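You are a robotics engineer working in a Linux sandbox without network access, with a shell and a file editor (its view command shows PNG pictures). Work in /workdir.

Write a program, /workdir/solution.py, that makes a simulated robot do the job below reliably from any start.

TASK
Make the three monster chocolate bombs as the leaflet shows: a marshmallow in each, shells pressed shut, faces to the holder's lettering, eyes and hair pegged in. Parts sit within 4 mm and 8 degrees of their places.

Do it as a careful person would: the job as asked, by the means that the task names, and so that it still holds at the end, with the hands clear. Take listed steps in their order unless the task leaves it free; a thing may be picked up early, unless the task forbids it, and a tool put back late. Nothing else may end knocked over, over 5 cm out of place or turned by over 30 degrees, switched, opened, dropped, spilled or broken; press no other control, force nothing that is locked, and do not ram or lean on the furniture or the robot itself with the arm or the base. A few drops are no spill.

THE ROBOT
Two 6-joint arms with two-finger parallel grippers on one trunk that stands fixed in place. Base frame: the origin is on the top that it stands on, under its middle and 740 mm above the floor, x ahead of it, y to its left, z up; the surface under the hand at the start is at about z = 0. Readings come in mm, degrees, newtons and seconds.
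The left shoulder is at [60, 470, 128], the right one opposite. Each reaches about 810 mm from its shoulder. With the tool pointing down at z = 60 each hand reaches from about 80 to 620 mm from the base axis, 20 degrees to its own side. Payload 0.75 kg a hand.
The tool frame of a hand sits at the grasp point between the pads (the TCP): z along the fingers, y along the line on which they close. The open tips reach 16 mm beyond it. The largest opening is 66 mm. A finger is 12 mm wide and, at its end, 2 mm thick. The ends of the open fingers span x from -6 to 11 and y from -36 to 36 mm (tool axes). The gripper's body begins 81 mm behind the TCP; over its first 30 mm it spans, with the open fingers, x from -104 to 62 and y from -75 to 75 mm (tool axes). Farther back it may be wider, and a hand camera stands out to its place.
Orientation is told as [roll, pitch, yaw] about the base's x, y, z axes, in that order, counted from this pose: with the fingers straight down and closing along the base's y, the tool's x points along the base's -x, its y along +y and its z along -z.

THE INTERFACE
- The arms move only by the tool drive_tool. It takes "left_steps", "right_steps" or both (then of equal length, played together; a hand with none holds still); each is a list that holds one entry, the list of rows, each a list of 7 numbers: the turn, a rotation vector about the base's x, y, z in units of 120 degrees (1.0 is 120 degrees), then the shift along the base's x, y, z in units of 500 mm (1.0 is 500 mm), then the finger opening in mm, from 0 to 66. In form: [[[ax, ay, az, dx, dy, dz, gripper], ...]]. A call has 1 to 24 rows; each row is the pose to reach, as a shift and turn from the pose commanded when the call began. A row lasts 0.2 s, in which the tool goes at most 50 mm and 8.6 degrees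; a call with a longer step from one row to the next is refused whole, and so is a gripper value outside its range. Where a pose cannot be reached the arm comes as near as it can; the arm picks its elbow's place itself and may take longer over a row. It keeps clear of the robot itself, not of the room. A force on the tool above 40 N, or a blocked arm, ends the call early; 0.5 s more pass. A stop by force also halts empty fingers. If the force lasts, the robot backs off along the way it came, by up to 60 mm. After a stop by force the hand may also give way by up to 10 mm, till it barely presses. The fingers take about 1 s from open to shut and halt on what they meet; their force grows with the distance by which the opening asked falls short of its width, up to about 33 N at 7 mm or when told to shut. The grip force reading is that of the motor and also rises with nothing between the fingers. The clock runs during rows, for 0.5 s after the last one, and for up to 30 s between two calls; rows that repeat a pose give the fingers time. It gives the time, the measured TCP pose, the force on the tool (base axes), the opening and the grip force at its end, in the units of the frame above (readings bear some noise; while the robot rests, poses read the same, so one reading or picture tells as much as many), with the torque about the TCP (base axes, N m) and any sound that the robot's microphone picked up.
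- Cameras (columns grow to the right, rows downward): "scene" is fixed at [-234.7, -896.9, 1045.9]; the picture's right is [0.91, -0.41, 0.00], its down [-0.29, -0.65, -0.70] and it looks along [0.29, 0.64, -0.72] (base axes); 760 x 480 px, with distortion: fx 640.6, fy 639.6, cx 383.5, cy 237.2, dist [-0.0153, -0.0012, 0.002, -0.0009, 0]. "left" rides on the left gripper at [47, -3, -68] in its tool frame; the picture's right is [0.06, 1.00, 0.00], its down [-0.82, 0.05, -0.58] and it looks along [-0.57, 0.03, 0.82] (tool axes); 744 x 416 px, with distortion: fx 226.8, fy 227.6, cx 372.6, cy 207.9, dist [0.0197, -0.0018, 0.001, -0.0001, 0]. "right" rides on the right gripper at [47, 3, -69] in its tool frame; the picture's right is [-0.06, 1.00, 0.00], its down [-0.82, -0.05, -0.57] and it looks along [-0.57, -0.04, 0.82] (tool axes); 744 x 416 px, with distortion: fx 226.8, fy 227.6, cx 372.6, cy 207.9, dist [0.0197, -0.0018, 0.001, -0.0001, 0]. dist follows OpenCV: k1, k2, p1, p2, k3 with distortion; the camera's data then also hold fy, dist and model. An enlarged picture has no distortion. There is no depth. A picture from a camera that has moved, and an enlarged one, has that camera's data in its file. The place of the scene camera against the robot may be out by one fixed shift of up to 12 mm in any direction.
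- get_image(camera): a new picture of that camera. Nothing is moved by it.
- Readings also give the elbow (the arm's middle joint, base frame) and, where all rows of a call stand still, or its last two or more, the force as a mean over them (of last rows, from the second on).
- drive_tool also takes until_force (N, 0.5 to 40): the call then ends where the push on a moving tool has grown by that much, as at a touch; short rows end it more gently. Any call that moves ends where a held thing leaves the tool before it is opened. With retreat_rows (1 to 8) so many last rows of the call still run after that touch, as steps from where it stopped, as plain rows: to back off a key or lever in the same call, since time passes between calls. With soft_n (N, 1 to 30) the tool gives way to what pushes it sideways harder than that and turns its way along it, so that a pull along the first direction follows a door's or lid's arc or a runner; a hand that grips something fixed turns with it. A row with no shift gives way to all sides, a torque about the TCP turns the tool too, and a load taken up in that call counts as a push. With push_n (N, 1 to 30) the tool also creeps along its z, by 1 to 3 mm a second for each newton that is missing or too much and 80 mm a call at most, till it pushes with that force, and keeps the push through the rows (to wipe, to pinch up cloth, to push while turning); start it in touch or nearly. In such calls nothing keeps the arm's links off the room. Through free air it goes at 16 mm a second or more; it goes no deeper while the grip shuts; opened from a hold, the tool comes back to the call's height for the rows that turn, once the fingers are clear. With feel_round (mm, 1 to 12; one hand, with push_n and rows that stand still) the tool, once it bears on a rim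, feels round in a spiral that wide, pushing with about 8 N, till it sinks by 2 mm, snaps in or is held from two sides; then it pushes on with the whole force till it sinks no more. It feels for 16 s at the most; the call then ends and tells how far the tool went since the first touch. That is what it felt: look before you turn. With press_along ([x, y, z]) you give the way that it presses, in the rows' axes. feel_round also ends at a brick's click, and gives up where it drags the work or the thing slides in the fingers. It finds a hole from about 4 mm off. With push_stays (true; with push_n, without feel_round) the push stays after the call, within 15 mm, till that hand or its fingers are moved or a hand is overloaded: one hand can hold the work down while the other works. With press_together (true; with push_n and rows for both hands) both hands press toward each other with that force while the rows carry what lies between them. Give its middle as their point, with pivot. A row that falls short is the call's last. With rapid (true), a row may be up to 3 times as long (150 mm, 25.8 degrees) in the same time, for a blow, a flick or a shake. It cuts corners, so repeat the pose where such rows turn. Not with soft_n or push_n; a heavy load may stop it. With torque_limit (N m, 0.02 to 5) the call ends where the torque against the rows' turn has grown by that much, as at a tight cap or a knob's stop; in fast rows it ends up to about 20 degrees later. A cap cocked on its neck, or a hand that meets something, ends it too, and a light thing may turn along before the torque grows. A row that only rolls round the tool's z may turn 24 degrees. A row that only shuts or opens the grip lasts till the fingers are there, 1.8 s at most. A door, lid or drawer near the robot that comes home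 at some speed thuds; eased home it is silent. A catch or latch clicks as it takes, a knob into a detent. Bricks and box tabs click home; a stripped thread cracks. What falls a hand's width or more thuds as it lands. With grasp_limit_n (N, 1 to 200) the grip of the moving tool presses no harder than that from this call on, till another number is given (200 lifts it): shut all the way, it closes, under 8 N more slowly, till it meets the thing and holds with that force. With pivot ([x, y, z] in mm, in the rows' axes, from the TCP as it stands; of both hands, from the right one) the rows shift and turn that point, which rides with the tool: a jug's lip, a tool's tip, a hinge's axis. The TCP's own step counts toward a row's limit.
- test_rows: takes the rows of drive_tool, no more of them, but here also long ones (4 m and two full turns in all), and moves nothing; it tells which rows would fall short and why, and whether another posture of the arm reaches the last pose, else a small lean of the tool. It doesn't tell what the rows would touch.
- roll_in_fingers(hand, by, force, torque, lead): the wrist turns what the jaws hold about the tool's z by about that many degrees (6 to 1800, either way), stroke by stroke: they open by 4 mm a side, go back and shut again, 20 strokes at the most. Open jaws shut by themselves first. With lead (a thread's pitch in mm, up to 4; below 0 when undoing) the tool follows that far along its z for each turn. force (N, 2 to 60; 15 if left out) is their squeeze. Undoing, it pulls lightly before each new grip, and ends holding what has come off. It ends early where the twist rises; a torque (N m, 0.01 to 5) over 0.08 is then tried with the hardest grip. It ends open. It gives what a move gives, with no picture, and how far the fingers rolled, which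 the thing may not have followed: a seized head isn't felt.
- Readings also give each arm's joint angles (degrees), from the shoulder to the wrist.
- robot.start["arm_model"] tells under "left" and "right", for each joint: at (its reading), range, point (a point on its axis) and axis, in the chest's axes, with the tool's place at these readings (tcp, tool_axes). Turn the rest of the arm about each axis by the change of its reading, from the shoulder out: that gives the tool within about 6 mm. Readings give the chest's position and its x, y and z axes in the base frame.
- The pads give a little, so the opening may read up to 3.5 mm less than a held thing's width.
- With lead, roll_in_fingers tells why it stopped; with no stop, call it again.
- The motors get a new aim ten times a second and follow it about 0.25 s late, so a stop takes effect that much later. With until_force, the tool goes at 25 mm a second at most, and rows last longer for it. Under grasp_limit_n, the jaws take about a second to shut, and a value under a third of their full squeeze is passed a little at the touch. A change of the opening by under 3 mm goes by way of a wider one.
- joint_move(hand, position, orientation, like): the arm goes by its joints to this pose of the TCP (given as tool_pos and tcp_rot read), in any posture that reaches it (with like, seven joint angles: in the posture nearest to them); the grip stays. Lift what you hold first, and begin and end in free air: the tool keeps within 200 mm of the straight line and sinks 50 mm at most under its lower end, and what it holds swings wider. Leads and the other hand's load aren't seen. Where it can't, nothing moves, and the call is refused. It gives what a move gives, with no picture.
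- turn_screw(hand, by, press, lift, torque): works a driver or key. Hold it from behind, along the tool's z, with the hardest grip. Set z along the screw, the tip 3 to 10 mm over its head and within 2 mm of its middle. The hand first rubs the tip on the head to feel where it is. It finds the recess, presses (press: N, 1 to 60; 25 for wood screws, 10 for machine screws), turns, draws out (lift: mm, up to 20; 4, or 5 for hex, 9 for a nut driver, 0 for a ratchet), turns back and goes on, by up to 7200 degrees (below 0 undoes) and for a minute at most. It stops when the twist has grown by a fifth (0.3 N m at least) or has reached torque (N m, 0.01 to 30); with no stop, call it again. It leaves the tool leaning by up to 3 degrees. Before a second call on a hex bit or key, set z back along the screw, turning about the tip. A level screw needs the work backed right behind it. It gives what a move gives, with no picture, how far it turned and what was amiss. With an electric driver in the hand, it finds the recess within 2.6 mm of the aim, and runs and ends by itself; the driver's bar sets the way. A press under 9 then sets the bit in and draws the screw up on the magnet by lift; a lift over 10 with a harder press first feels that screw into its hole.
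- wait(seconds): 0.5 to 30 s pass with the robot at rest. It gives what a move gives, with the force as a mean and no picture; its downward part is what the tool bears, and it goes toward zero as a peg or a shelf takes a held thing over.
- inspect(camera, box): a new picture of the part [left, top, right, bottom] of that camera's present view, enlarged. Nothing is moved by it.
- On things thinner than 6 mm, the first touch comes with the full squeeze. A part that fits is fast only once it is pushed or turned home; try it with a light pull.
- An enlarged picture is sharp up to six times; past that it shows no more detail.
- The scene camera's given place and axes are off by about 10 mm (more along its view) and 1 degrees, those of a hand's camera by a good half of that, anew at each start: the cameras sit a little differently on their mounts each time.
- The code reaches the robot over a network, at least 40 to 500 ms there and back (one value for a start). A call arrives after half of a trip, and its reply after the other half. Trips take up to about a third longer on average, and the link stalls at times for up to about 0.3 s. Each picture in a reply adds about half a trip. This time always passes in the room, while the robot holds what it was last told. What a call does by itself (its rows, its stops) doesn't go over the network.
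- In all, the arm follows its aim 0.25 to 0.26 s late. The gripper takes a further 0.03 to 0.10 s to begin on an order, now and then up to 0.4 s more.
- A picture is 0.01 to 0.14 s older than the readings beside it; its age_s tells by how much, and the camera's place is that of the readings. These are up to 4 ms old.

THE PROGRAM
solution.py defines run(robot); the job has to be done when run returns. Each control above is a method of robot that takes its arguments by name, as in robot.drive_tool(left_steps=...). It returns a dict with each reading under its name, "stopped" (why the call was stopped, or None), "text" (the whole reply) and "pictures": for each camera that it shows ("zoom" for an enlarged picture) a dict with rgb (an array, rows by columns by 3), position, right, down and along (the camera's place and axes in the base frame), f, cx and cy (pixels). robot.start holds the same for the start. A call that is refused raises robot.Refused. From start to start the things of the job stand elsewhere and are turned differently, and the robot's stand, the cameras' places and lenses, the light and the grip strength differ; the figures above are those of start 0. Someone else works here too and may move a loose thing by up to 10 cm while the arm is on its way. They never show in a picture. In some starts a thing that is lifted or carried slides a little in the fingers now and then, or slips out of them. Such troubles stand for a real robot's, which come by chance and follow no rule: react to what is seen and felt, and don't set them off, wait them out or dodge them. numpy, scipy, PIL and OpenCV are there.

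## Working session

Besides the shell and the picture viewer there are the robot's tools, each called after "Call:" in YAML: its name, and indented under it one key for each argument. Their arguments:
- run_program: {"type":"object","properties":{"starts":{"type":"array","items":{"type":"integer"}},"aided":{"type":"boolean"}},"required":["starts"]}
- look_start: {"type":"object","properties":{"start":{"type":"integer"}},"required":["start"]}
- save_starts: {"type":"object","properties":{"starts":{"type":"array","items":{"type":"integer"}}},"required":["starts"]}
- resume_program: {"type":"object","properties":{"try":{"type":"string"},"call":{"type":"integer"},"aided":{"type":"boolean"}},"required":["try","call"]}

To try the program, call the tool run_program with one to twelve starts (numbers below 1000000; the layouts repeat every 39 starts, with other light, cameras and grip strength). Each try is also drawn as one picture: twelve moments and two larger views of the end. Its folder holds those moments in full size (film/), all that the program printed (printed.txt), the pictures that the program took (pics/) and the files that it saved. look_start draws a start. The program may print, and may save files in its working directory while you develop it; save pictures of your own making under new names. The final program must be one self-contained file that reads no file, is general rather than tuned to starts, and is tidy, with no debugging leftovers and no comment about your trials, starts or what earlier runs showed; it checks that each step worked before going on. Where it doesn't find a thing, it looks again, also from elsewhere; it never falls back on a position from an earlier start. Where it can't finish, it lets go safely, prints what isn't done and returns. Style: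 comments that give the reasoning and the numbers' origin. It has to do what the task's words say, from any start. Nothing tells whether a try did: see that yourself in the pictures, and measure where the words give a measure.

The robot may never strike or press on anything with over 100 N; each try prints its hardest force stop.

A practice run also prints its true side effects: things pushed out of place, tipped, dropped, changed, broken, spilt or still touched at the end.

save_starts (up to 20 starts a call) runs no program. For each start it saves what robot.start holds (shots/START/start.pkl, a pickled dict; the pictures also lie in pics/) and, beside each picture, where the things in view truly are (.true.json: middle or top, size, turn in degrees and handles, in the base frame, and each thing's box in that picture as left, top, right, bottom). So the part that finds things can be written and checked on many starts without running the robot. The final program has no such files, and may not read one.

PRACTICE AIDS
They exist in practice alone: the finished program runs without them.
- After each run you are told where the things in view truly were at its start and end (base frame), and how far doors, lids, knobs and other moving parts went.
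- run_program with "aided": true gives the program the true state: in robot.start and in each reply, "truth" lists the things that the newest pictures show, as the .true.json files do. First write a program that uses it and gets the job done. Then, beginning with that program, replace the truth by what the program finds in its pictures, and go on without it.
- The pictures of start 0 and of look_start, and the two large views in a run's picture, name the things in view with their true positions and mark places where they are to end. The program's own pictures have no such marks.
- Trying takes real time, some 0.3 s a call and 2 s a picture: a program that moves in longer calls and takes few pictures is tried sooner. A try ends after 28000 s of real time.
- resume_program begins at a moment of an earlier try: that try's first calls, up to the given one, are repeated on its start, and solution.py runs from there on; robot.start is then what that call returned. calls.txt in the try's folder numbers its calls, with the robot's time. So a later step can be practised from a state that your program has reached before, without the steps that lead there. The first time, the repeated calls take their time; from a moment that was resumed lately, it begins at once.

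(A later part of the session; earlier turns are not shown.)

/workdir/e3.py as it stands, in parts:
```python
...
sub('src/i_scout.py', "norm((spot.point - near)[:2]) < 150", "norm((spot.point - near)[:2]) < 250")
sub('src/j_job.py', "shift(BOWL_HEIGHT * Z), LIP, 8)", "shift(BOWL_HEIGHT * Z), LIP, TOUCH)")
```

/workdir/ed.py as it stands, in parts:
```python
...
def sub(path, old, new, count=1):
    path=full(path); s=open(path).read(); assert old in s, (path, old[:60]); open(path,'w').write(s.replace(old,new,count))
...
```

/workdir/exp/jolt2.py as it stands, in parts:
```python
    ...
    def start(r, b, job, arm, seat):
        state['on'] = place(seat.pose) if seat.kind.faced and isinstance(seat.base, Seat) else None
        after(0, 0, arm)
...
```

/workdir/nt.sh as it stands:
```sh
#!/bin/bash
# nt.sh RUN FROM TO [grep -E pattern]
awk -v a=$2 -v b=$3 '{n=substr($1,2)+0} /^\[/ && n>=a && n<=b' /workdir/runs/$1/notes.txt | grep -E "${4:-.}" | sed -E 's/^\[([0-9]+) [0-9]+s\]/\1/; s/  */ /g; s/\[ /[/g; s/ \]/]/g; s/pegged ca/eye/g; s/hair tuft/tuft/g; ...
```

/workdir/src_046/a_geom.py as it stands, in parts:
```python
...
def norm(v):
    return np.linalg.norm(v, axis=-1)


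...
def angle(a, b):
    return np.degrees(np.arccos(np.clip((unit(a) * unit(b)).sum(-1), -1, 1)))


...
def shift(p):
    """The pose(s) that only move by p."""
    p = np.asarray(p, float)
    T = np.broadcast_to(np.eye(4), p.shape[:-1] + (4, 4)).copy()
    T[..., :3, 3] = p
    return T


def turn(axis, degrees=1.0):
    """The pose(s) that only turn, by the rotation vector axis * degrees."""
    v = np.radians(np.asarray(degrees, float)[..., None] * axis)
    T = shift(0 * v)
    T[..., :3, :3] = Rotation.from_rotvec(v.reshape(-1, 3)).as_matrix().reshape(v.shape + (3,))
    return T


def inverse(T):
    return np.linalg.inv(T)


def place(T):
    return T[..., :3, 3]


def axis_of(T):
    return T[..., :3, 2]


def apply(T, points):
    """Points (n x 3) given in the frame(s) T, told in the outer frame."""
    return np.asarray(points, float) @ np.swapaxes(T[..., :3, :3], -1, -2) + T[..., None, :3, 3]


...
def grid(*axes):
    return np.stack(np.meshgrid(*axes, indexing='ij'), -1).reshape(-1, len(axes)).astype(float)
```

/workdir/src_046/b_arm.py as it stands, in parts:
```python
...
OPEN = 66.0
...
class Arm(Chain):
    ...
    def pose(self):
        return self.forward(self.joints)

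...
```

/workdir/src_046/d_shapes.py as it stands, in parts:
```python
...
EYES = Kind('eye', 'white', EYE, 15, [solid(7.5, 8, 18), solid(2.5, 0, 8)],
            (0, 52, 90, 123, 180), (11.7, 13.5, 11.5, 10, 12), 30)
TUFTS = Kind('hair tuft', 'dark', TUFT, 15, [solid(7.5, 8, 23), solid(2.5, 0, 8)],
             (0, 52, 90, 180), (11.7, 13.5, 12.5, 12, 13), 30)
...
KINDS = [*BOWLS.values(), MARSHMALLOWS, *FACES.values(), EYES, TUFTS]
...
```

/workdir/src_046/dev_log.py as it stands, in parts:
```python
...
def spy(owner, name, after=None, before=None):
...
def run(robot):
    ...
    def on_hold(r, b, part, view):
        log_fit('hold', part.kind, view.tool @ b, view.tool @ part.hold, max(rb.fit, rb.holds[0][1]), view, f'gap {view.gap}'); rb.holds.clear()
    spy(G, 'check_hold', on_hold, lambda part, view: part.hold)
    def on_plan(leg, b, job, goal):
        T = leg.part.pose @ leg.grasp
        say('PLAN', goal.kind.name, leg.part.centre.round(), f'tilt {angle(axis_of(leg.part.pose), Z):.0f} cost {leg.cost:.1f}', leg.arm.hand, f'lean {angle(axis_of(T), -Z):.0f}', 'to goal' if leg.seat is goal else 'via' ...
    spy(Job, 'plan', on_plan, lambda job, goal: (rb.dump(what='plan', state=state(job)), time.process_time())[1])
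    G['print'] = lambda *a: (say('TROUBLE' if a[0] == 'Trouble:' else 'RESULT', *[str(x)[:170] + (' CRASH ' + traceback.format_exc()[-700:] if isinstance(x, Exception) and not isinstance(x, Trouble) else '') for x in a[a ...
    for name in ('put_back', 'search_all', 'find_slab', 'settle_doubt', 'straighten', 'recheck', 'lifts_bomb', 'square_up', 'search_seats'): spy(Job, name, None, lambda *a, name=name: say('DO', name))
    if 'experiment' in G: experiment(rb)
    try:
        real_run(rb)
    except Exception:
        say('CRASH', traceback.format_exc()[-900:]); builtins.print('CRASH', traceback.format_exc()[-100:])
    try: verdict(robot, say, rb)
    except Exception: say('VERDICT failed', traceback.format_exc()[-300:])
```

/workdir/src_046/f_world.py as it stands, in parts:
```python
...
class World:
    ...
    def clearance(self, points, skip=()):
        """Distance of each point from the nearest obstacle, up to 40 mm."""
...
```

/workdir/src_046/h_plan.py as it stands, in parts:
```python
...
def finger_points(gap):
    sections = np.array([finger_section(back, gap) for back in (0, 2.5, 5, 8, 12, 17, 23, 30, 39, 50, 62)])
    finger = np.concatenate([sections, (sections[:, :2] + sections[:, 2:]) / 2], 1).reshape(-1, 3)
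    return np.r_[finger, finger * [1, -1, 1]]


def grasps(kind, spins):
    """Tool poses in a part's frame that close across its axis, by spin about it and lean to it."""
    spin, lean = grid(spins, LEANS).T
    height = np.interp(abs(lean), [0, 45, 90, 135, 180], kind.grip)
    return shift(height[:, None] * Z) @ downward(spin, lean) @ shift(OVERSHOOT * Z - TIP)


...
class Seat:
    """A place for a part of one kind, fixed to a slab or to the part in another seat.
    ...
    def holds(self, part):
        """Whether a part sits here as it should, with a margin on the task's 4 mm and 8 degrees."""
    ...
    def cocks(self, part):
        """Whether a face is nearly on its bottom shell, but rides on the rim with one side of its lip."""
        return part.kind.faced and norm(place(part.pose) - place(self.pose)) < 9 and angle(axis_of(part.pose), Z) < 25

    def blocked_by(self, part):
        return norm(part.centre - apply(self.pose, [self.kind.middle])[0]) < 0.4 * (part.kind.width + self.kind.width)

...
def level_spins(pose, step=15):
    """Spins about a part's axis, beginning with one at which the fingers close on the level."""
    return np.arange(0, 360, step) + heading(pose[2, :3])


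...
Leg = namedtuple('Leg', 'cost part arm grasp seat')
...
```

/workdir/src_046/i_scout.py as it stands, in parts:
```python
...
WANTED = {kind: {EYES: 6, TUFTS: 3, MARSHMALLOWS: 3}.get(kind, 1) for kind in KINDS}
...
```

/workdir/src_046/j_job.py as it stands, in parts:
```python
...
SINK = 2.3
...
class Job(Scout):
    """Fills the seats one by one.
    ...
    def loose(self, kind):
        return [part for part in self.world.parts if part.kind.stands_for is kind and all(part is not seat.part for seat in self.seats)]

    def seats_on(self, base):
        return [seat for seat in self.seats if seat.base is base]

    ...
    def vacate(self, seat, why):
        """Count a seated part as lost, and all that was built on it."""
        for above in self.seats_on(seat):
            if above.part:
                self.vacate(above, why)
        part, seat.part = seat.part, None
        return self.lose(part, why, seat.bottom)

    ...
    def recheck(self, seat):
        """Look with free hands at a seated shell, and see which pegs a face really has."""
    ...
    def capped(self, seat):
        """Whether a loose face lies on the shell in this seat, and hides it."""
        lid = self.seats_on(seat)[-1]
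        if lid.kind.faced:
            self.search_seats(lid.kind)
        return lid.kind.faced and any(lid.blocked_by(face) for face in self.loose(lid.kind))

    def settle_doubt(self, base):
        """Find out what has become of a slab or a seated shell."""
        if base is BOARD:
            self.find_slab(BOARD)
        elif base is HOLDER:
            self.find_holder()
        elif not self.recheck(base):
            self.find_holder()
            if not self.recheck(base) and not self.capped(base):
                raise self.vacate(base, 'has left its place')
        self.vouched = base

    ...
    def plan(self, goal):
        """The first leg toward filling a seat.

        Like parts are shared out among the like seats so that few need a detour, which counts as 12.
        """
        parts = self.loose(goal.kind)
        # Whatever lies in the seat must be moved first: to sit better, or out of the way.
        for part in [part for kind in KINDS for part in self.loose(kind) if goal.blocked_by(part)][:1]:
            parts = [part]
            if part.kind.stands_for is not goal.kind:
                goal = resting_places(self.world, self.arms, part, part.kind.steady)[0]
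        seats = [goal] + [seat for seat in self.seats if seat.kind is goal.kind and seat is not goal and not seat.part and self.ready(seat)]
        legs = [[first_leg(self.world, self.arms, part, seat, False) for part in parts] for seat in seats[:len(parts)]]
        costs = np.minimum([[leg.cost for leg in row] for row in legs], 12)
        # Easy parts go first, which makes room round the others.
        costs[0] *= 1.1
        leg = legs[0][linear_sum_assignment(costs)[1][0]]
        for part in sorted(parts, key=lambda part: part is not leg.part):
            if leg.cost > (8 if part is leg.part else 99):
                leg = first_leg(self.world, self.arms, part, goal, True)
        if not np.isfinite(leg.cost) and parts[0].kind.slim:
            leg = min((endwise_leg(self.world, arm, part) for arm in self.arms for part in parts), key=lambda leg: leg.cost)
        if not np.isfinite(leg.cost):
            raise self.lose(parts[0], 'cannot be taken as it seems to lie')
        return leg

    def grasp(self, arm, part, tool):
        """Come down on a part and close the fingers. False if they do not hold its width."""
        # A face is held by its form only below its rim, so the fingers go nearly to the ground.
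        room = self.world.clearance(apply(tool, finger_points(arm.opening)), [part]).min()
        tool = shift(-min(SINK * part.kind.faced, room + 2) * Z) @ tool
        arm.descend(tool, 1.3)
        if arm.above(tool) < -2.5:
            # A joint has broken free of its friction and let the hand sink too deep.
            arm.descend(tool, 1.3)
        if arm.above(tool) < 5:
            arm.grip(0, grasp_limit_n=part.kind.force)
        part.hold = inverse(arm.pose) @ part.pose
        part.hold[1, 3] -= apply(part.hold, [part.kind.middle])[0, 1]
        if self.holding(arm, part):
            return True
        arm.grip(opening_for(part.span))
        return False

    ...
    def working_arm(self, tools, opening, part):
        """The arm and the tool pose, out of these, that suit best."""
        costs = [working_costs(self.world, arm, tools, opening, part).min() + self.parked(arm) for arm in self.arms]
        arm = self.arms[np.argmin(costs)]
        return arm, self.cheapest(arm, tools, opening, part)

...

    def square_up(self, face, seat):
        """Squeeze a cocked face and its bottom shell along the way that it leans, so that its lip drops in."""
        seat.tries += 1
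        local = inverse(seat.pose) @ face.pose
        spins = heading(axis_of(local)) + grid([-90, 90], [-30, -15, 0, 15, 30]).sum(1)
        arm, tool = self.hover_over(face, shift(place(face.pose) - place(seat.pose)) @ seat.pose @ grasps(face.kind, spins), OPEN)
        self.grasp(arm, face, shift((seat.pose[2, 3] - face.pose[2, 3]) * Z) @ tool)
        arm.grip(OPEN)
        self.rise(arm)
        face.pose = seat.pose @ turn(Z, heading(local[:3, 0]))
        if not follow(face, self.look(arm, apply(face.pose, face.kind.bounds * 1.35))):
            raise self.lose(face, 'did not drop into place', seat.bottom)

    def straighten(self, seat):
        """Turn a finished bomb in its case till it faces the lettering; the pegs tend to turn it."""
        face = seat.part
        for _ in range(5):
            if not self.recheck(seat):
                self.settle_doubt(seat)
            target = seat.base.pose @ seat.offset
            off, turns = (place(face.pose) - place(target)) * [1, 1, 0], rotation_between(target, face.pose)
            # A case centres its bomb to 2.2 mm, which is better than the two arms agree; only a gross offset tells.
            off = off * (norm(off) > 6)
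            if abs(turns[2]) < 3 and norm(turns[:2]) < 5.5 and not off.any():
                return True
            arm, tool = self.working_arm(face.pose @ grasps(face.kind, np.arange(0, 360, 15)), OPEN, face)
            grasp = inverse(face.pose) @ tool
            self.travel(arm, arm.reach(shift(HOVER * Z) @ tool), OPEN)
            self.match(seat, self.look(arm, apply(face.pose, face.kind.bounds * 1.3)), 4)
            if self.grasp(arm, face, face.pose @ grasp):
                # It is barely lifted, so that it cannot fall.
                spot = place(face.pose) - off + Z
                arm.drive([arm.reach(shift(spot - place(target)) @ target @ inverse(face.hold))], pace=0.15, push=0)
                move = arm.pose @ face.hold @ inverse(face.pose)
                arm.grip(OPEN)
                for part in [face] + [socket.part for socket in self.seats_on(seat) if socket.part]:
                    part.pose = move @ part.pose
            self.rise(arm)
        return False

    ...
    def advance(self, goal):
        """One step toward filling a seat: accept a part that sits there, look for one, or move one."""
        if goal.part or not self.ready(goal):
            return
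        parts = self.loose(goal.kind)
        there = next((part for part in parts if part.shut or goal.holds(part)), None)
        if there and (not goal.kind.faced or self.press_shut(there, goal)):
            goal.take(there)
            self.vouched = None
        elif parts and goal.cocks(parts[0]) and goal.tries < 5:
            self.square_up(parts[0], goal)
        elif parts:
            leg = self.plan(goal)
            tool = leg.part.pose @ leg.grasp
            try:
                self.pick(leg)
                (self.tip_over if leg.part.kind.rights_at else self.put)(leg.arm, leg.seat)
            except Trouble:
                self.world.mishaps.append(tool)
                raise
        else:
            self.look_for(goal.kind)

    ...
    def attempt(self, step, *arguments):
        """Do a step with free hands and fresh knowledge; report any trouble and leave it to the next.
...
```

```bash
cd /workdir && cat ed.py && cat > p1.py <<'E'
from ed import sub
sub('j_job', '''        # A face is held by its form only below its rim, so the fingers go nearly to the ground.
        room = self.world.clearance(apply(tool, finger_points(arm.opening)), [part]).min()
        tool = shift(-min(SINK * part.kind.faced, room + 2) * Z) @ tool
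''', '''        # A face is held by its form only below its rim, so the fingers go nearly to the ground.
        fingers = apply(tool, finger_points(arm.opening))
        sink = min(SINK * part.kind.faced, self.world.clearance(fingers, [part]).min() + 2)
        for seat in self.seats:
            if seat.cocks(part):
                # Here they stay above the bottom shell, or they would lift it too.
                sink = fingers[:, 2].min() - seat.pose[2, 3] - 2.5
        tool = shift(-sink * Z) @ tool
''')
sub('h_plan', '''        """Whether a face is nearly on its bottom shell, but rides on the rim with one side of its lip."""
        return part.kind.faced and norm(place(part.pose) - place(self.pose)) < 9 and angle(axis_of(part.pose), Z) < 25
''', '''        """Whether a face lies loose on the bottom shell here, as when one side of its lip rides on the rim."""
        return bool(self.kind.faced and self.base.part and part.kind.faced and not part.shut and self.blocked_by(part))
''')
s=open('src/j_job.py').read()
a=s.index('    def square_up('); b=s.index('    def straighten(')
s=s[:a]+s[b:]
open('src/j_job.py','w').write(s)
sub('j_job', '''        elif parts and goal.cocks(parts[0]) and goal.tries < 5:
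            self.square_up(parts[0], goal)
        elif parts:
''', '''        elif parts or self.in_the_way(goal):
''')
sub('j_job', '''        for part in [part for kind in KINDS for part in self.loose(kind) if goal.blocked_by(part)][:1]:
            parts = [part]
''', '''        for part in self.in_the_way(goal)[:1]:
            parts = [part]
            if goal.cocks(part) and part.kind is goal.kind:
                # Only along the line about which it leans can the fingers get at its rim on both sides.
                spins = grid(level_spins(part.pose, 180), [-15, 0, 15]).sum(1)
                arm, tool = self.working_arm(part.pose @ grasps(part.kind, spins), OPEN, part)
                return Leg(0, part, arm, inverse(part.pose) @ tool, goal)
''')
sub('j_job', '''    def seats_on(self, base):
''', '''    def in_the_way(self, seat):
        return [part for kind in KINDS for part in self.loose(kind) if seat.blocked_by(part)]

    def seats_on(self, base):
''')
sub('j_job', '''            if not self.recheck(base) and not self.capped(base):
                raise self.vacate(base, 'has left its place')
''', '''            if not self.recheck(base):
                if self.capped(base):
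                    return
                raise self.vacate(base, 'has left its place')
''')
E
python3 p1.py && cat > exp/cock.py <<'E'

def experiment(rb):
    rng = np.random.default_rng(int(abs(rb.start['left_tool_pos'][0]) * 10))
    line_up = Job.line_up; holds = Seat.holds; cycles = {}
    def skew(job, arm, seat):
        tool = line_up(job, arm, seat)
        if seat.kind.faced and isinstance(seat.base, Seat) and cycles.setdefault(seat, dict(n=0, want=True))['want']:
            d = rng.uniform(3.3, 5.5) * turn(Z, rng.uniform(0, 360))[:3, 0]
            rb.say('  SKEW', d.round(1)); cycles[seat]['want'] = False; cycles[seat]['n'] += 1
            tool = shift(d) @ tool
        return tool
    Job.line_up = skew
    def hold2(seat, part):
        r = holds(seat, part)
        if r and seat.kind.faced and seat in cycles and cycles[seat]['n'] < 2:
            rb.say('  AGAIN'); cycles[seat]['want'] = True
            return False
        return r
    Seat.holds = hold2
    say = rb.say
    def quiet(*a):
        say(*a); rb.troubles = min(rb.troubles, 5)
    rb.say = quiet
    Job.straighten = lambda *a: True
    due = Job.due; Job.due = lambda job, seat: not seat.kind.pegged and due(job, seat) and rb.n < 620
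    spy(Job, 'grasp', lambda r, b, job, arm, part, tool: part.kind.faced and rb.say('  GRASP', r, 'tips', apply(arm.pose, finger_points(arm.gap))[:, 2].min().round(1), 'origin', part.pose[2, 3].round(1), 'gap', arm.gap))
    build = Job.build
    def once(job):
        turns = [seat for seat in job.seats for _ in range(12)]
        while seat := next(filter(job.due, turns), None):
            turns.remove(seat); rb.troubles = 0
            job.attempt(job.advance, seat)
        return [seat.kind.name for seat in job.seats if not seat.part and not seat.kind.pegged]
    Job.build = once
    for k in (EYES, TUFTS): WANTED[k] = WANTED[k]
E
sed -i "s/'lifts_bomb', 'square_up', /'lifts_bomb', /" src/dev_log.py; ./mk.sh dev exp/cock.py && python3 -c "import solution" && sed -n '/def plan/,/def grasp/p' src/j_job.py
```

```text
def full(p): return p if '.' in p else f'/workdir/src/{p}.py'
def sub(path, old, new, count=1):
    path=full(path); s=open(path).read(); assert old in s, (path, old[:60]); open(path,'w').write(s.replace(old,new,count))
def between(path,a,b,new):
    path=full(path); s=open(path).read(); i=s.index(a); j=s.index(b,i) if b else len(s); open(path,'w').write(s[:i]+new+s[j:])
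2397 solution.py
    def plan(self, goal):
        """The first leg toward filling a seat.

        Like parts are shared out among the like seats so that few need a detour, which counts as 12.
        """
        parts = self.loose(goal.kind)
        # Whatever lies in the seat must be moved first: to sit better, or out of the way.
        for part in self.in_the_way(goal)[:1]:
            parts = [part]
            if goal.cocks(part) and part.kind is goal.kind:
                # Only along the line about which it leans can the fingers get at its rim on both sides.
                spins = grid(level_spins(part.pose, 180), [-15, 0, 15]).sum(1)
                arm, tool = self.working_arm(part.pose @ grasps(part.kind, spins), OPEN, part)
                return Leg(0, part, arm, inverse(part.pose) @ tool, goal)
            if part.kind.stands_for is not goal.kind:
                goal = resting_places(self.world, self.arms, part, part.kind.steady)[0]
        seats = [goal] + [seat for seat in self.seats if seat.kind is goal.kind and seat is not goal and not seat.part and self.ready(seat)]
        legs = [[first_leg(self.world, self.arms, part, seat, False) for part in parts] for seat in seats[:len(parts)]]
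        costs = np.minimum([[leg.cost for leg in row] for row in legs], 12)
        # Easy parts go first, which makes room round the others.
        costs[0] *= 1.1
        leg = legs[0][linear_sum_assignment(costs)[1][0]]
        for part in sorted(parts, key=lambda part: part is not leg.part):
            if leg.cost > (8 if part is leg.part else 99):
                leg = first_leg(self.world, self.arms, part, goal, True)
        if not np.isfinite(leg.cost) and parts[0].kind.slim:
            leg = min((endwise_leg(self.world, arm, part) for arm in self.arms for part in parts), key=lambda leg: leg.cost)
        if not np.isfinite(leg.cost):
            raise self.lose(parts[0], 'cannot be taken as it seems to lie')
        return leg

    def grasp(self, arm, part, tool):
```

Call:
run_program:
  starts: [153,159,160,161,162,163]
  aided: true

```text
start 153: the program ran to its end; ended at 977 s after 553 calls; force stops 0; side effects: none; picture: runs/047_start153/film.png
truly, at the start (base frame, mm): case holder middle [357.0, -11.0, 26.0], turned 100.0 degrees; green bottom shell middle [422.0, 281.0, 24.0], turned 169.0 degrees; large marshmallow middle [461.0, -250.0, 22.0], turned -143.0 degrees; pegged candy eye middle [141.0, -311.0, 21.0], turned -24.0 degrees; pegged candy eye middle [234.0, -440.0, 7.0], turned 178.0 degrees; hair tuft middle [80.0, -4.0, 7.0], turned 131.0 degrees; orange bottom shell middle [106.0, 92.0, 12.0], turned 152.0 degrees; large marshmallow middle [114.0, -221.0, 11.0], turned -90.0 degrees; pegged candy eye middle [170.0, -168.0, 21.0], turned 120.0 degrees; pegged candy eye middle [171.0, -228.0, 21.0], turned 57.0 degrees; hair tuft middle [111.0, -132.0, 12.0], turned -55.0 degrees; purple bottom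 shell middle [297.0, 193.0, 24.0], turned 60.0 degrees; large marshmallow middle [443.0, -350.0, 22.0], turned 75.0 degrees; pegged candy eye middle [106.0, 29.0, 9.0], turned 7.0 degrees; pegged candy eye middle [460.0, -18.0, 21.0], turned 17.0 degrees; hair tuft middle [200.0, -332.0, 24.0], turned 45.0 degrees
truly, at the end (base frame, mm): case holder middle [357.0, -11.0, 26.0], turned 100.0 degrees; green bottom shell middle [371.0, -97.0, 38.0], turned 100.0 degrees; pegged candy eye middle [141.0, -311.0, 21.0], turned -24.0 degrees; pegged candy eye middle [234.0, -440.0, 7.0], turned 178.0 degrees; hair tuft middle [80.0, -4.0, 7.0], turned 131.0 degrees; orange bottom shell middle [356.0, -12.0, 38.0], turned 156.0 degrees; large marshmallow middle [343.0, 73.0, 45.0], turned 6.0 degrees; pegged candy eye middle [170.0, -168.0, 21.0], turned 120.0 degrees; pegged candy eye middle [171.0, -228.0, 21.0], turned 57.0 degrees; hair tuft middle [111.0, -132.0, 12.0], turned -55.0 degrees; purple bottom shell middle [342.0, 74.0, 38.0], turned 56.0 degrees; pegged candy eye middle [106.0, 29.0, 9.0], turned 7.0 degrees; pegged candy eye middle [460.0, -18.0, 21.0], turned 17.0 degrees; hair tuft middle [200.0, -332.0, 24.0], turned 45.0 degrees; green face shell middle [371.0, -97.0, 60.0], turned 100.0 degrees; orange face shell middle [356.0, -12.0, 60.0], turned 99.0 degrees
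All three bombs are made.
VERDICT off (270.4, 'tuft') tilt 90 yaws [4, 4, -6] unseen 0 troubles 0

start 159: the program ran to its end; ended at 1291 s after 632 calls; force stops 0; side effects: none; picture: runs/047_start159/film.png
truly, at the start (base frame, mm): case holder middle [313.0, -13.0, 26.0], turned -95.0 degrees; green bottom shell middle [167.0, -2.0, 24.0], turned -88.0 degrees; large marshmallow middle [170.0, -343.0, 22.0], turned 23.0 degrees; pegged candy eye middle [230.0, -13.0, 21.0], turned 69.0 degrees; pegged candy eye middle [397.0, -109.0, 21.0], turned 131.0 degrees; hair tuft middle [179.0, -247.0, 24.0], turned -94.0 degrees; orange bottom shell middle [323.0, 190.0, 24.0], turned -50.0 degrees; large marshmallow middle [154.0, -159.0, 22.0], turned 179.0 degrees; pegged candy eye middle [252.0, -446.0, 7.0], turned 3.0 degrees; pegged candy eye middle [403.0, -30.0, 21.0], turned 143.0 degrees; hair tuft middle [107.0, -58.0, 12.0], turned 34.0 degrees; purple bottom shell middle [155.0, 172.0, 24.0], turned 143.0 degrees; large marshmallow middle [455.0, -146.0, 22.0], turned 151.0 degrees; pegged candy eye middle [321.0, -154.0, 21.0], turned -147.0 degrees; pegged candy eye middle [192.0, -303.0, 21.0], turned 36.0 degrees; hair tuft middle [478.0, -339.0, 12.0], turned 110.0 degrees
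truly, at the end (base frame, mm): case holder middle [311.0, -11.0, 26.0], turned -94.0 degrees; green bottom shell middle [315.0, 74.0, 38.0], turned -86.0 degrees; pegged candy eye middle [230.0, -13.0, 21.0], turned 69.0 degrees; pegged candy eye middle [397.0, -109.0, 21.0], turned 131.0 degrees; hair tuft middle [179.0, -247.0, 24.0], turned -94.0 degrees; orange bottom shell middle [311.0, -10.0, 38.0], turned -48.0 degrees; large marshmallow middle [312.0, -11.0, 45.0], turned 180.0 degrees; pegged candy eye middle [252.0, -446.0, 7.0], turned 3.0 degrees; pegged candy eye middle [403.0, -30.0, 21.0], turned 143.0 degrees; hair tuft middle [107.0, -58.0, 12.0], turned 34.0 degrees; purple bottom shell middle [305.0, -95.0, 38.0], turned 150.0 degrees; large marshmallow middle [306.0, -95.0, 45.0], turned 168.0 degrees; pegged candy eye middle [321.0, -154.0, 21.0], turned -147.0 degrees; pegged candy eye middle [192.0, -303.0, 21.0], turned 36.0 degrees; hair tuft middle [478.0, -339.0, 12.0], turned 110.0 degrees; green face shell middle [315.0, 74.0, 60.0], turned -94.0 degrees
Not done: marshmallow; green face shell; orange face shell; purple face shell
VERDICT off (267.7, 'tuft') tilt 180 yaws [-78, -78, -71] unseen 0 troubles 1

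start 160: the program ran to its end; ended at 1267 s after 651 calls; force stops 0; side effects: none; picture: runs/047_start160/film.png
truly, at the start (base frame, mm): case holder middle [290.0, 8.0, 26.0], turned -90.0 degrees; green bottom shell middle [455.0, 369.0, 24.0], turned -115.0 degrees; large marshmallow middle [386.0, -237.0, 22.0], turned 104.0 degrees; pegged candy eye middle [198.0, -139.0, 21.0], turned 35.0 degrees; pegged candy eye middle [177.0, 26.0, 21.0], turned 100.0 degrees; hair tuft middle [147.0, -71.0, 24.0], turned 29.0 degrees; orange bottom shell middle [414.0, 26.0, 24.0], turned 36.0 degrees; large marshmallow middle [315.0, -318.0, 22.0], turned 81.0 degrees; pegged candy eye middle [221.0, -365.0, 21.0], turned 179.0 degrees; pegged candy eye middle [442.0, -239.0, 21.0], turned 132.0 degrees; hair tuft middle [165.0, -108.0, 24.0], turned -175.0 degrees; purple bottom shell middle [381.0, 284.0, 24.0], turned 173.0 degrees; large marshmallow middle [392.0, -127.0, 22.0], turned 43.0 degrees; pegged candy eye middle [425.0, -46.0, 21.0], turned 45.0 degrees; pegged candy eye middle [378.0, -284.0, 21.0], turned -21.0 degrees; hair tuft middle [123.0, -244.0, 12.0], turned 156.0 degrees
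truly, at the end (base frame, mm): case holder middle [290.0, 10.0, 26.0], turned -90.0 degrees; green bottom shell middle [289.0, 94.0, 38.0], turned -84.0 degrees; large marshmallow middle [289.0, 9.0, 45.0], turned 104.0 degrees; pegged candy eye middle [198.0, -139.0, 21.0], turned 35.0 degrees; pegged candy eye middle [176.0, 93.0, 21.0], turned -96.0 degrees; hair tuft middle [147.0, -71.0, 24.0], turned 29.0 degrees; orange bottom shell middle [288.0, 9.0, 38.0], turned 27.0 degrees; large marshmallow middle [290.0, 95.0, 45.0], turned 121.0 degrees; pegged candy eye middle [221.0, -365.0, 21.0], turned 179.0 degrees; pegged candy eye middle [442.0, -239.0, 21.0], turned 132.0 degrees; hair tuft middle [165.0, -108.0, 24.0], turned -175.0 degrees; purple bottom shell middle [290.0, -74.0, 38.0], turned 101.0 degrees; large marshmallow middle [289.0, -74.0, 45.0], turned 41.0 degrees; pegged candy eye middle [425.0, -46.0, 21.0], turned 45.0 degrees; pegged candy eye middle [378.0, -284.0, 21.0], turned -21.0 degrees; hair tuft middle [123.0, -244.0, 12.0], turned 156.0 degrees
Not done: marshmallow; green face shell; orange face shell; purple face shell
VERDICT off (235.0, 'tuft') tilt 180 yaws [-50, -50, 68] unseen 0 troubles 1

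start 161: the program ran to its end; ended at 645 s after 394 calls; force stops 0; side effects: none; picture: runs/047_start161/film.png
truly, at the start (base frame, mm): case holder middle [290.0, 8.0, 26.0], turned -90.0 degrees; green bottom shell middle [181.0, 285.0, 24.0], turned 159.0 degrees; large marshmallow middle [204.0, -7.0, 22.0], turned -67.0 degrees; pegged candy eye middle [191.0, 71.0, 21.0], turned -88.0 degrees; pegged candy eye middle [194.0, -310.0, 21.0], turned 32.0 degrees; hair tuft middle [406.0, -275.0, 24.0], turned 43.0 degrees; orange bottom shell middle [430.0, 239.0, 24.0], turned -64.0 degrees; large marshmallow middle [421.0, -48.0, 22.0], turned -40.0 degrees; pegged candy eye middle [321.0, -336.0, 21.0], turned -62.0 degrees; pegged candy eye middle [136.0, -130.0, 21.0], turned -106.0 degrees; hair tuft middle [195.0, -119.0, 24.0], turned 9.0 degrees; purple bottom shell middle [148.0, 135.0, 24.0], turned 85.0 degrees; large marshmallow middle [374.0, -152.0, 22.0], turned 132.0 degrees; pegged candy eye middle [412.0, -365.0, 21.0], turned -120.0 degrees; pegged candy eye middle [126.0, -221.0, 9.0], turned -147.0 degrees; hair tuft middle [65.0, -272.0, 7.0], turned 83.0 degrees
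truly, at the end (base frame, mm): case holder middle [290.0, 7.0, 26.0], turned -90.0 degrees; green bottom shell middle [289.0, 91.0, 38.0], turned 152.0 degrees; large marshmallow middle [288.0, 93.0, 45.0], turned -73.0 degrees; pegged candy eye middle [191.0, 71.0, 21.0], turned -88.0 degrees; pegged candy eye middle [194.0, -310.0, 21.0], turned 32.0 degrees; hair tuft middle [406.0, -275.0, 24.0], turned 43.0 degrees; orange bottom shell middle [290.0, 7.0, 38.0], turned -67.0 degrees; pegged candy eye middle [321.0, -336.0, 21.0], turned -62.0 degrees; pegged candy eye middle [136.0, -130.0, 21.0], turned -106.0 degrees; hair tuft middle [195.0, -119.0, 24.0], turned 9.0 degrees; purple bottom shell middle [290.0, -78.0, 38.0], turned -166.0 degrees; pegged candy eye middle [412.0, -365.0, 21.0], turned -120.0 degrees; pegged candy eye middle [126.0, -221.0, 9.0], turned -147.0 degrees; hair tuft middle [65.0, -272.0, 7.0], turned 83.0 degrees; green face shell middle [289.0, 91.0, 60.0], turned -90.0 degrees; orange face shell middle [290.0, 7.0, 60.0], turned -90.0 degrees
All three bombs are made.
VERDICT off (243.9, 'tuft') tilt 0 yaws [-44, -44, 5] unseen 0 troubles 0

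start 162: the program ran to its end; ended at 777 s after 453 calls; force stops 0; side effects: none; picture: runs/047_start162/film.png
truly, at the start (base frame, mm): case holder middle [290.0, 8.0, 26.0], turned -90.0 degrees; green bottom shell middle [194.0, 110.0, 24.0], turned -102.0 degrees; large marshmallow middle [375.0, -15.0, 22.0], turned 77.0 degrees; pegged candy eye middle [324.0, -338.0, 21.0], turned 131.0 degrees; pegged candy eye middle [416.0, -208.0, 21.0], turned -69.0 degrees; hair tuft middle [156.0, -257.0, 24.0], turned -120.0 degrees; orange bottom shell middle [343.0, 310.0, 24.0], turned 45.0 degrees; large marshmallow middle [445.0, -288.0, 22.0], turned 38.0 degrees; pegged candy eye middle [321.0, -239.0, 26.0], turned 0.0 degrees; pegged candy eye middle [379.0, -269.0, 21.0], turned 169.0 degrees; hair tuft middle [143.0, -69.0, 24.0], turned 123.0 degrees; purple bottom shell middle [148.0, 205.0, 24.0], turned 45.0 degrees; large marshmallow middle [196.0, -350.0, 22.0], turned -126.0 degrees; pegged candy eye middle [328.0, -151.0, 21.0], turned 59.0 degrees; pegged candy eye middle [108.0, -33.0, 9.0], turned -21.0 degrees; hair tuft middle [113.0, -228.0, 12.0], turned -170.0 degrees
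truly, at the end (base frame, mm): case holder middle [290.0, 8.0, 26.0], turned -90.0 degrees; green bottom shell middle [289.0, 94.0, 38.0], turned -98.0 degrees; large marshmallow middle [288.0, 93.0, 45.0], turned 80.0 degrees; pegged candy eye middle [324.0, -338.0, 21.0], turned 131.0 degrees; pegged candy eye middle [416.0, -208.0, 21.0], turned -69.0 degrees; hair tuft middle [156.0, -257.0, 24.0], turned -120.0 degrees; orange bottom shell middle [289.0, 10.0, 38.0], turned 45.0 degrees; pegged candy eye middle [321.0, -239.0, 26.0], turned 0.0 degrees; pegged candy eye middle [379.0, -269.0, 21.0], turned 169.0 degrees; hair tuft middle [143.0, -69.0, 24.0], turned 123.0 degrees; purple bottom shell middle [291.0, -76.0, 38.0], turned 68.0 degrees; large marshmallow middle [291.0, -78.0, 45.0], turned -122.0 degrees; pegged candy eye middle [328.0, -151.0, 21.0], turned 59.0 degrees; pegged candy eye middle [108.0, -33.0, 9.0], turned -21.0 degrees; hair tuft middle [113.0, -228.0, 12.0], turned -170.0 degrees; green face shell middle [289.0, 94.0, 60.0], turned -87.0 degrees
All three bombs are made.
VERDICT off (234.9, 'tuft') tilt 0 yaws [-23, 78, 78] unseen 0 troubles 0

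start 163: the program ran to its end; ended at 901 s after 522 calls; force stops 0; side effects: none; picture: runs/047_start163/film.png
truly, at the start (base frame, mm): case holder middle [220.0, 100.0, 26.0], turned 5.0 degrees; green bottom shell middle [493.0, 321.0, 12.0], turned 125.0 degrees; large marshmallow middle [434.0, -89.0, 22.0], turned -126.0 degrees; pegged candy eye middle [263.0, -348.0, 21.0], turned -99.0 degrees; pegged candy eye middle [374.0, -315.0, 21.0], turned -75.0 degrees; hair tuft middle [297.0, -312.0, 24.0], turned 76.0 degrees; orange bottom shell middle [243.0, 305.0, 24.0], turned -175.0 degrees; large marshmallow middle [426.0, -250.0, 22.0], turned -54.0 degrees; pegged candy eye middle [208.0, -94.0, 21.0], turned -62.0 degrees; pegged candy eye middle [203.0, -350.0, 21.0], turned -102.0 degrees; hair tuft middle [197.0, -165.0, 24.0], turned 109.0 degrees; purple bottom shell middle [262.0, -109.0, 24.0], turned 9.0 degrees; large marshmallow middle [405.0, 17.0, 22.0], turned -24.0 degrees; pegged candy eye middle [480.0, -261.0, 9.0], turned 78.0 degrees; pegged candy eye middle [152.0, -10.0, 21.0], turned -87.0 degrees; hair tuft middle [388.0, -20.0, 24.0], turned 9.0 degrees
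truly, at the end (base frame, mm): case holder middle [220.0, 100.0, 26.0], turned 5.0 degrees; green bottom shell middle [137.0, 94.0, 38.0], turned 119.0 degrees; large marshmallow middle [137.0, 95.0, 45.0], turned -130.0 degrees; pegged candy eye middle [263.0, -348.0, 21.0], turned -99.0 degrees; pegged candy eye middle [374.0, -315.0, 21.0], turned -75.0 degrees; hair tuft middle [297.0, -312.0, 24.0], turned 76.0 degrees; orange bottom shell middle [219.0, 102.0, 38.0], turned -178.0 degrees; large marshmallow middle [219.0, 102.0, 45.0], turned -65.0 degrees; pegged candy eye middle [208.0, -94.0, 21.0], turned -62.0 degrees; pegged candy eye middle [203.0, -350.0, 21.0], turned -102.0 degrees; hair tuft middle [197.0, -165.0, 24.0], turned 109.0 degrees; purple bottom shell middle [304.0, 109.0, 38.0], turned 5.0 degrees; large marshmallow middle [304.0, 108.0, 45.0], turned -22.0 degrees; pegged candy eye middle [480.0, -261.0, 9.0], turned 78.0 degrees; pegged candy eye middle [152.0, -10.0, 21.0], turned -87.0 degrees; hair tuft middle [388.0, -20.0, 24.0], turned 9.0 degrees
All three bombs are made.
VERDICT off (283.7, 'tuft') tilt 0 yaws [-84, -49, -49] unseen 0 troubles 0
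```

```bash
cd /workdir; for r in 153 161 162 163; do echo == $r; W=130 ./nt.sh 047_start$r 230 9999 "SKEW|AGAIN|GRASP|TROUBLE|STOPPED|bear 6|PLAN .*face|SNAP" | sed -E 's/to goal.*//; s/gap [0-9.]+ 0>.*\/-?[0-9]+ ?//; s/cost [0-9.]+ //; s/\[[0-9 -]+\] tilt/tilt/' | tr '\n' '|' | sed 's/|\([0-9]* PLAN\)/\n\1/g' | sed -E 's/\|[0-9]+ /|/g'; echo; done
```

```text
== 153
256 TROUBLE the mm did not stay as it was put
278 PLAN gF tilt 2 left lean 39 |GRASP True tips 13 origin 17.3 gap 53.9|SKEW [2.9 -3.2 0]|bear 6 miss [-0.1 0.4 -4.1] 
300 PLAN gF tilt 10 left lean 32 |GRASP True tips 51.3 origin 51.8 gap 53.3|bear 6 miss [0.3 0 -0.4] |AGAIN
327 PLAN gF tilt 2 right lean 2 |GRASP True tips 50.5 origin 50.9 gap 53.1|SKEW [0.5 4.1 0]|bear 6 miss [-0.1 0 -2] |bear 12 miss [0.5 0.2 2.4] SNAP
363 PLAN oF tilt 9 left lean 6 |GRASP True tips 3.4 origin 8.6 gap 54.1|SKEW [3.1 3.8 0]|bear 6 miss [-0.3 1.6 -3.8] |AGAIN
384 PLAN oF tilt 2 left lean 10 |TROUBLE the oF is no longer where it was
411 PLAN oF tilt 12 left lean 5 |GRASP True tips 50 origin 52.1 gap 53.0|SKEW [-0.9 4.9 0]|bear 6 miss [-0.3 2.3 -1.7] |bear 12 miss [-0.2 1 0.5] gap 1 SNAP
443 PLAN pF tilt 3 left lean 5 |GRASP True tips 12.4 origin 17.5 gap 53.8|SKEW [4 -0.5 0]|bear 6 miss [-0.7 1.1 -3.8] |TROUBLE the pF did not stay as it was put
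470 PLAN pF tilt 13 left lean 4 |GRASP True tips 51.5 origin 52 gap 52.2|bear 6 miss [0.2 0 -1.1] |AGAIN
491 PLAN pF tilt 1 left lean 1 |GRASP True tips 49.2 origin 50.1 gap 52.9|SKEW [2.6 -3.3 0]|bear 6 miss [-1.3 1 -2.2] |TROUBLE the pF did not stay as it was put
516 PLAN pF tilt 14 left lean 4 |GRASP True tips 49.4 origin 52 gap 52.6|bear 6 miss [0.4 0.2 -2.6] |bear 12 miss [-0.1 -0.6 -0.3] SNAP|
== 161
248 PLAN gF tilt 2 left lean 14 |GRASP True tips 11.1 origin 16.9 gap 53.3|SKEW [2.7 -2.1 0]|bear 6 miss [-1.5 1.7 -3.9] 
272 PLAN gF tilt 9 left lean 16 |GRASP True tips 52.4 origin 52.6 gap 52.7|bear 6 miss [1.2 -0.5 2.4] SNAP
295 PLAN oF tilt 23 left lean 9 |GRASP True tips 4.8 origin 13.8 gap 54.2|SKEW [3.6 0.1 0]|bear 6 miss [-0.1 -0.5 -4.4] |TROUBLE the oF did not stay as it was put
319 PLAN oF tilt 10 left lean 3 |GRASP True tips 53.2 origin 52.2 gap 51.3|bear 6 miss [0.8 -1.1 2.9] SNAP
341 PLAN pF tilt 1 left lean 21 |GRASP True tips 11.3 origin 17.7 gap 54.3|SKEW [3.9 -1.4 0]|bear 6 miss [-0.4 -0 -5.5] |TROUBLE the pF did not stay as it was put
373 PLAN pF tilt 11 right lean 4 |GRASP True tips 52 origin 51.6 gap 52.0|bear 6 miss [-0.3 -0.8 -0.2] SNAP|
== 162
236 PLAN gF tilt 27 left lean 19 |GRASP True tips 11 origin 16.2 gap 54.1|SKEW [2.5 4.3 0]|bear 6 miss [-1.3 1.8 -2.8] 
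259 PLAN gF tilt 8 left lean 7 |GRASP True tips 51.4 origin 52.4 gap 53.5|bear 6 miss [1.2 -0.9 1.1] SNAP
279 PLAN oF tilt 8 left lean 24 |GRASP True tips 2.1 origin 7.3 gap 53.5|SKEW [-3.3 -1.7 0]|bear 6 miss [-0.9 1 -3.2] |TROUBLE the oF did not stay as it was put
307 PLAN oF tilt 22 left lean 11 |GRASP True tips 52 origin 51.4 gap 53.0|bear 6 miss [-0.6 -0.8 1.7] SNAP
330 PLAN pF tilt 2 left lean 13 |GRASP True tips 12.6 origin 17.2 gap 53.4|SKEW [-2.8 3.3 0]|bear 6 miss [-3.2 0.2 -2.9] |AGAIN
355 PLAN pF tilt 0 left lean 15 |GRASP True tips 47.1 origin 49.2 gap 53.1|TROUBLE the place for the pF is not as it was|AGAIN
396 PLAN pF tilt 1 right lean 1 |GRASP True tips 50.2 origin 50.2 gap 53.6|SKEW [3.4 -0.9 0]|bear 6 miss [-0.2 -0.5 -0.8] 
417 PLAN pF tilt 7 right lean 1 |GRASP True tips 50.3 origin 51.6 gap 53.4|bear 6 miss [0.2 -0 -1.1] |bear 12 miss [0.5 -0.2 1.1] SNAP|
== 163
245 PLAN gF tilt 1 left lean 1 |GRASP True tips 11.9 origin 17.6 gap 52.0|SKEW [-3.1 -1.7 0]|bear 6 miss [0.2 0.3 -4.3] 
266 PLAN gF tilt 7 left lean 2 |GRASP True tips 51 origin 52.2 gap 53.2|TROUBLE the mm has moved in its shell|GRASP True tips 50.6 origin 52.3 gap 51.9
343 PLAN gF tilt 1 left lean 1 |GRASP True tips 12.4 origin 18.1 gap 54.0|bear 6 miss [0.1 0.3 -3.2] |AGAIN
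365 PLAN gF tilt 1 left lean 1 |GRASP True tips 50.7 origin 49.5 gap 52.0|SKEW [-3 2.9 0]|bear 6 miss [0.8 -0.1 -2.7] 
385 PLAN gF tilt 7 left lean 2 |GRASP True tips 50.5 origin 51.9 gap 52.6|bear 6 miss [-0.2 -0.2 0.5] SNAP
408 PLAN oF tilt 1 left lean 6 |GRASP True tips 11.1 origin 16.7 gap 52.9|SKEW [3.1 -1.5 0]|bear 6 miss [0.1 -0.5 -2.8] |AGAIN
428 PLAN oF tilt 1 left lean 6 |GRASP True tips 52.3 origin 49.7 gap 52.7|SKEW [-5.1 -1 0]|bear 6 miss [-0.1 1.1 -2.8] |TROUBLE the oF did not stay as it was put
454 PLAN oF tilt 18 left lean 5 |GRASP True tips 52.4 origin 51.1 gap 53.1|bear 6 miss [-0 -0.3 2.7] SNAP
475 PLAN pF tilt 3 left lean 3 |GRASP True tips 12.5 origin 18.2 gap 53.5|SKEW [-3 1.9 0]|bear 6 miss [-0.3 0.3 -4.4] 
498 PLAN pF tilt 6 left lean 2 |GRASP True tips 51.6 origin 51.8 gap 52.3|bear 6 miss [-0.1 -0 0.9] SNAP|
```

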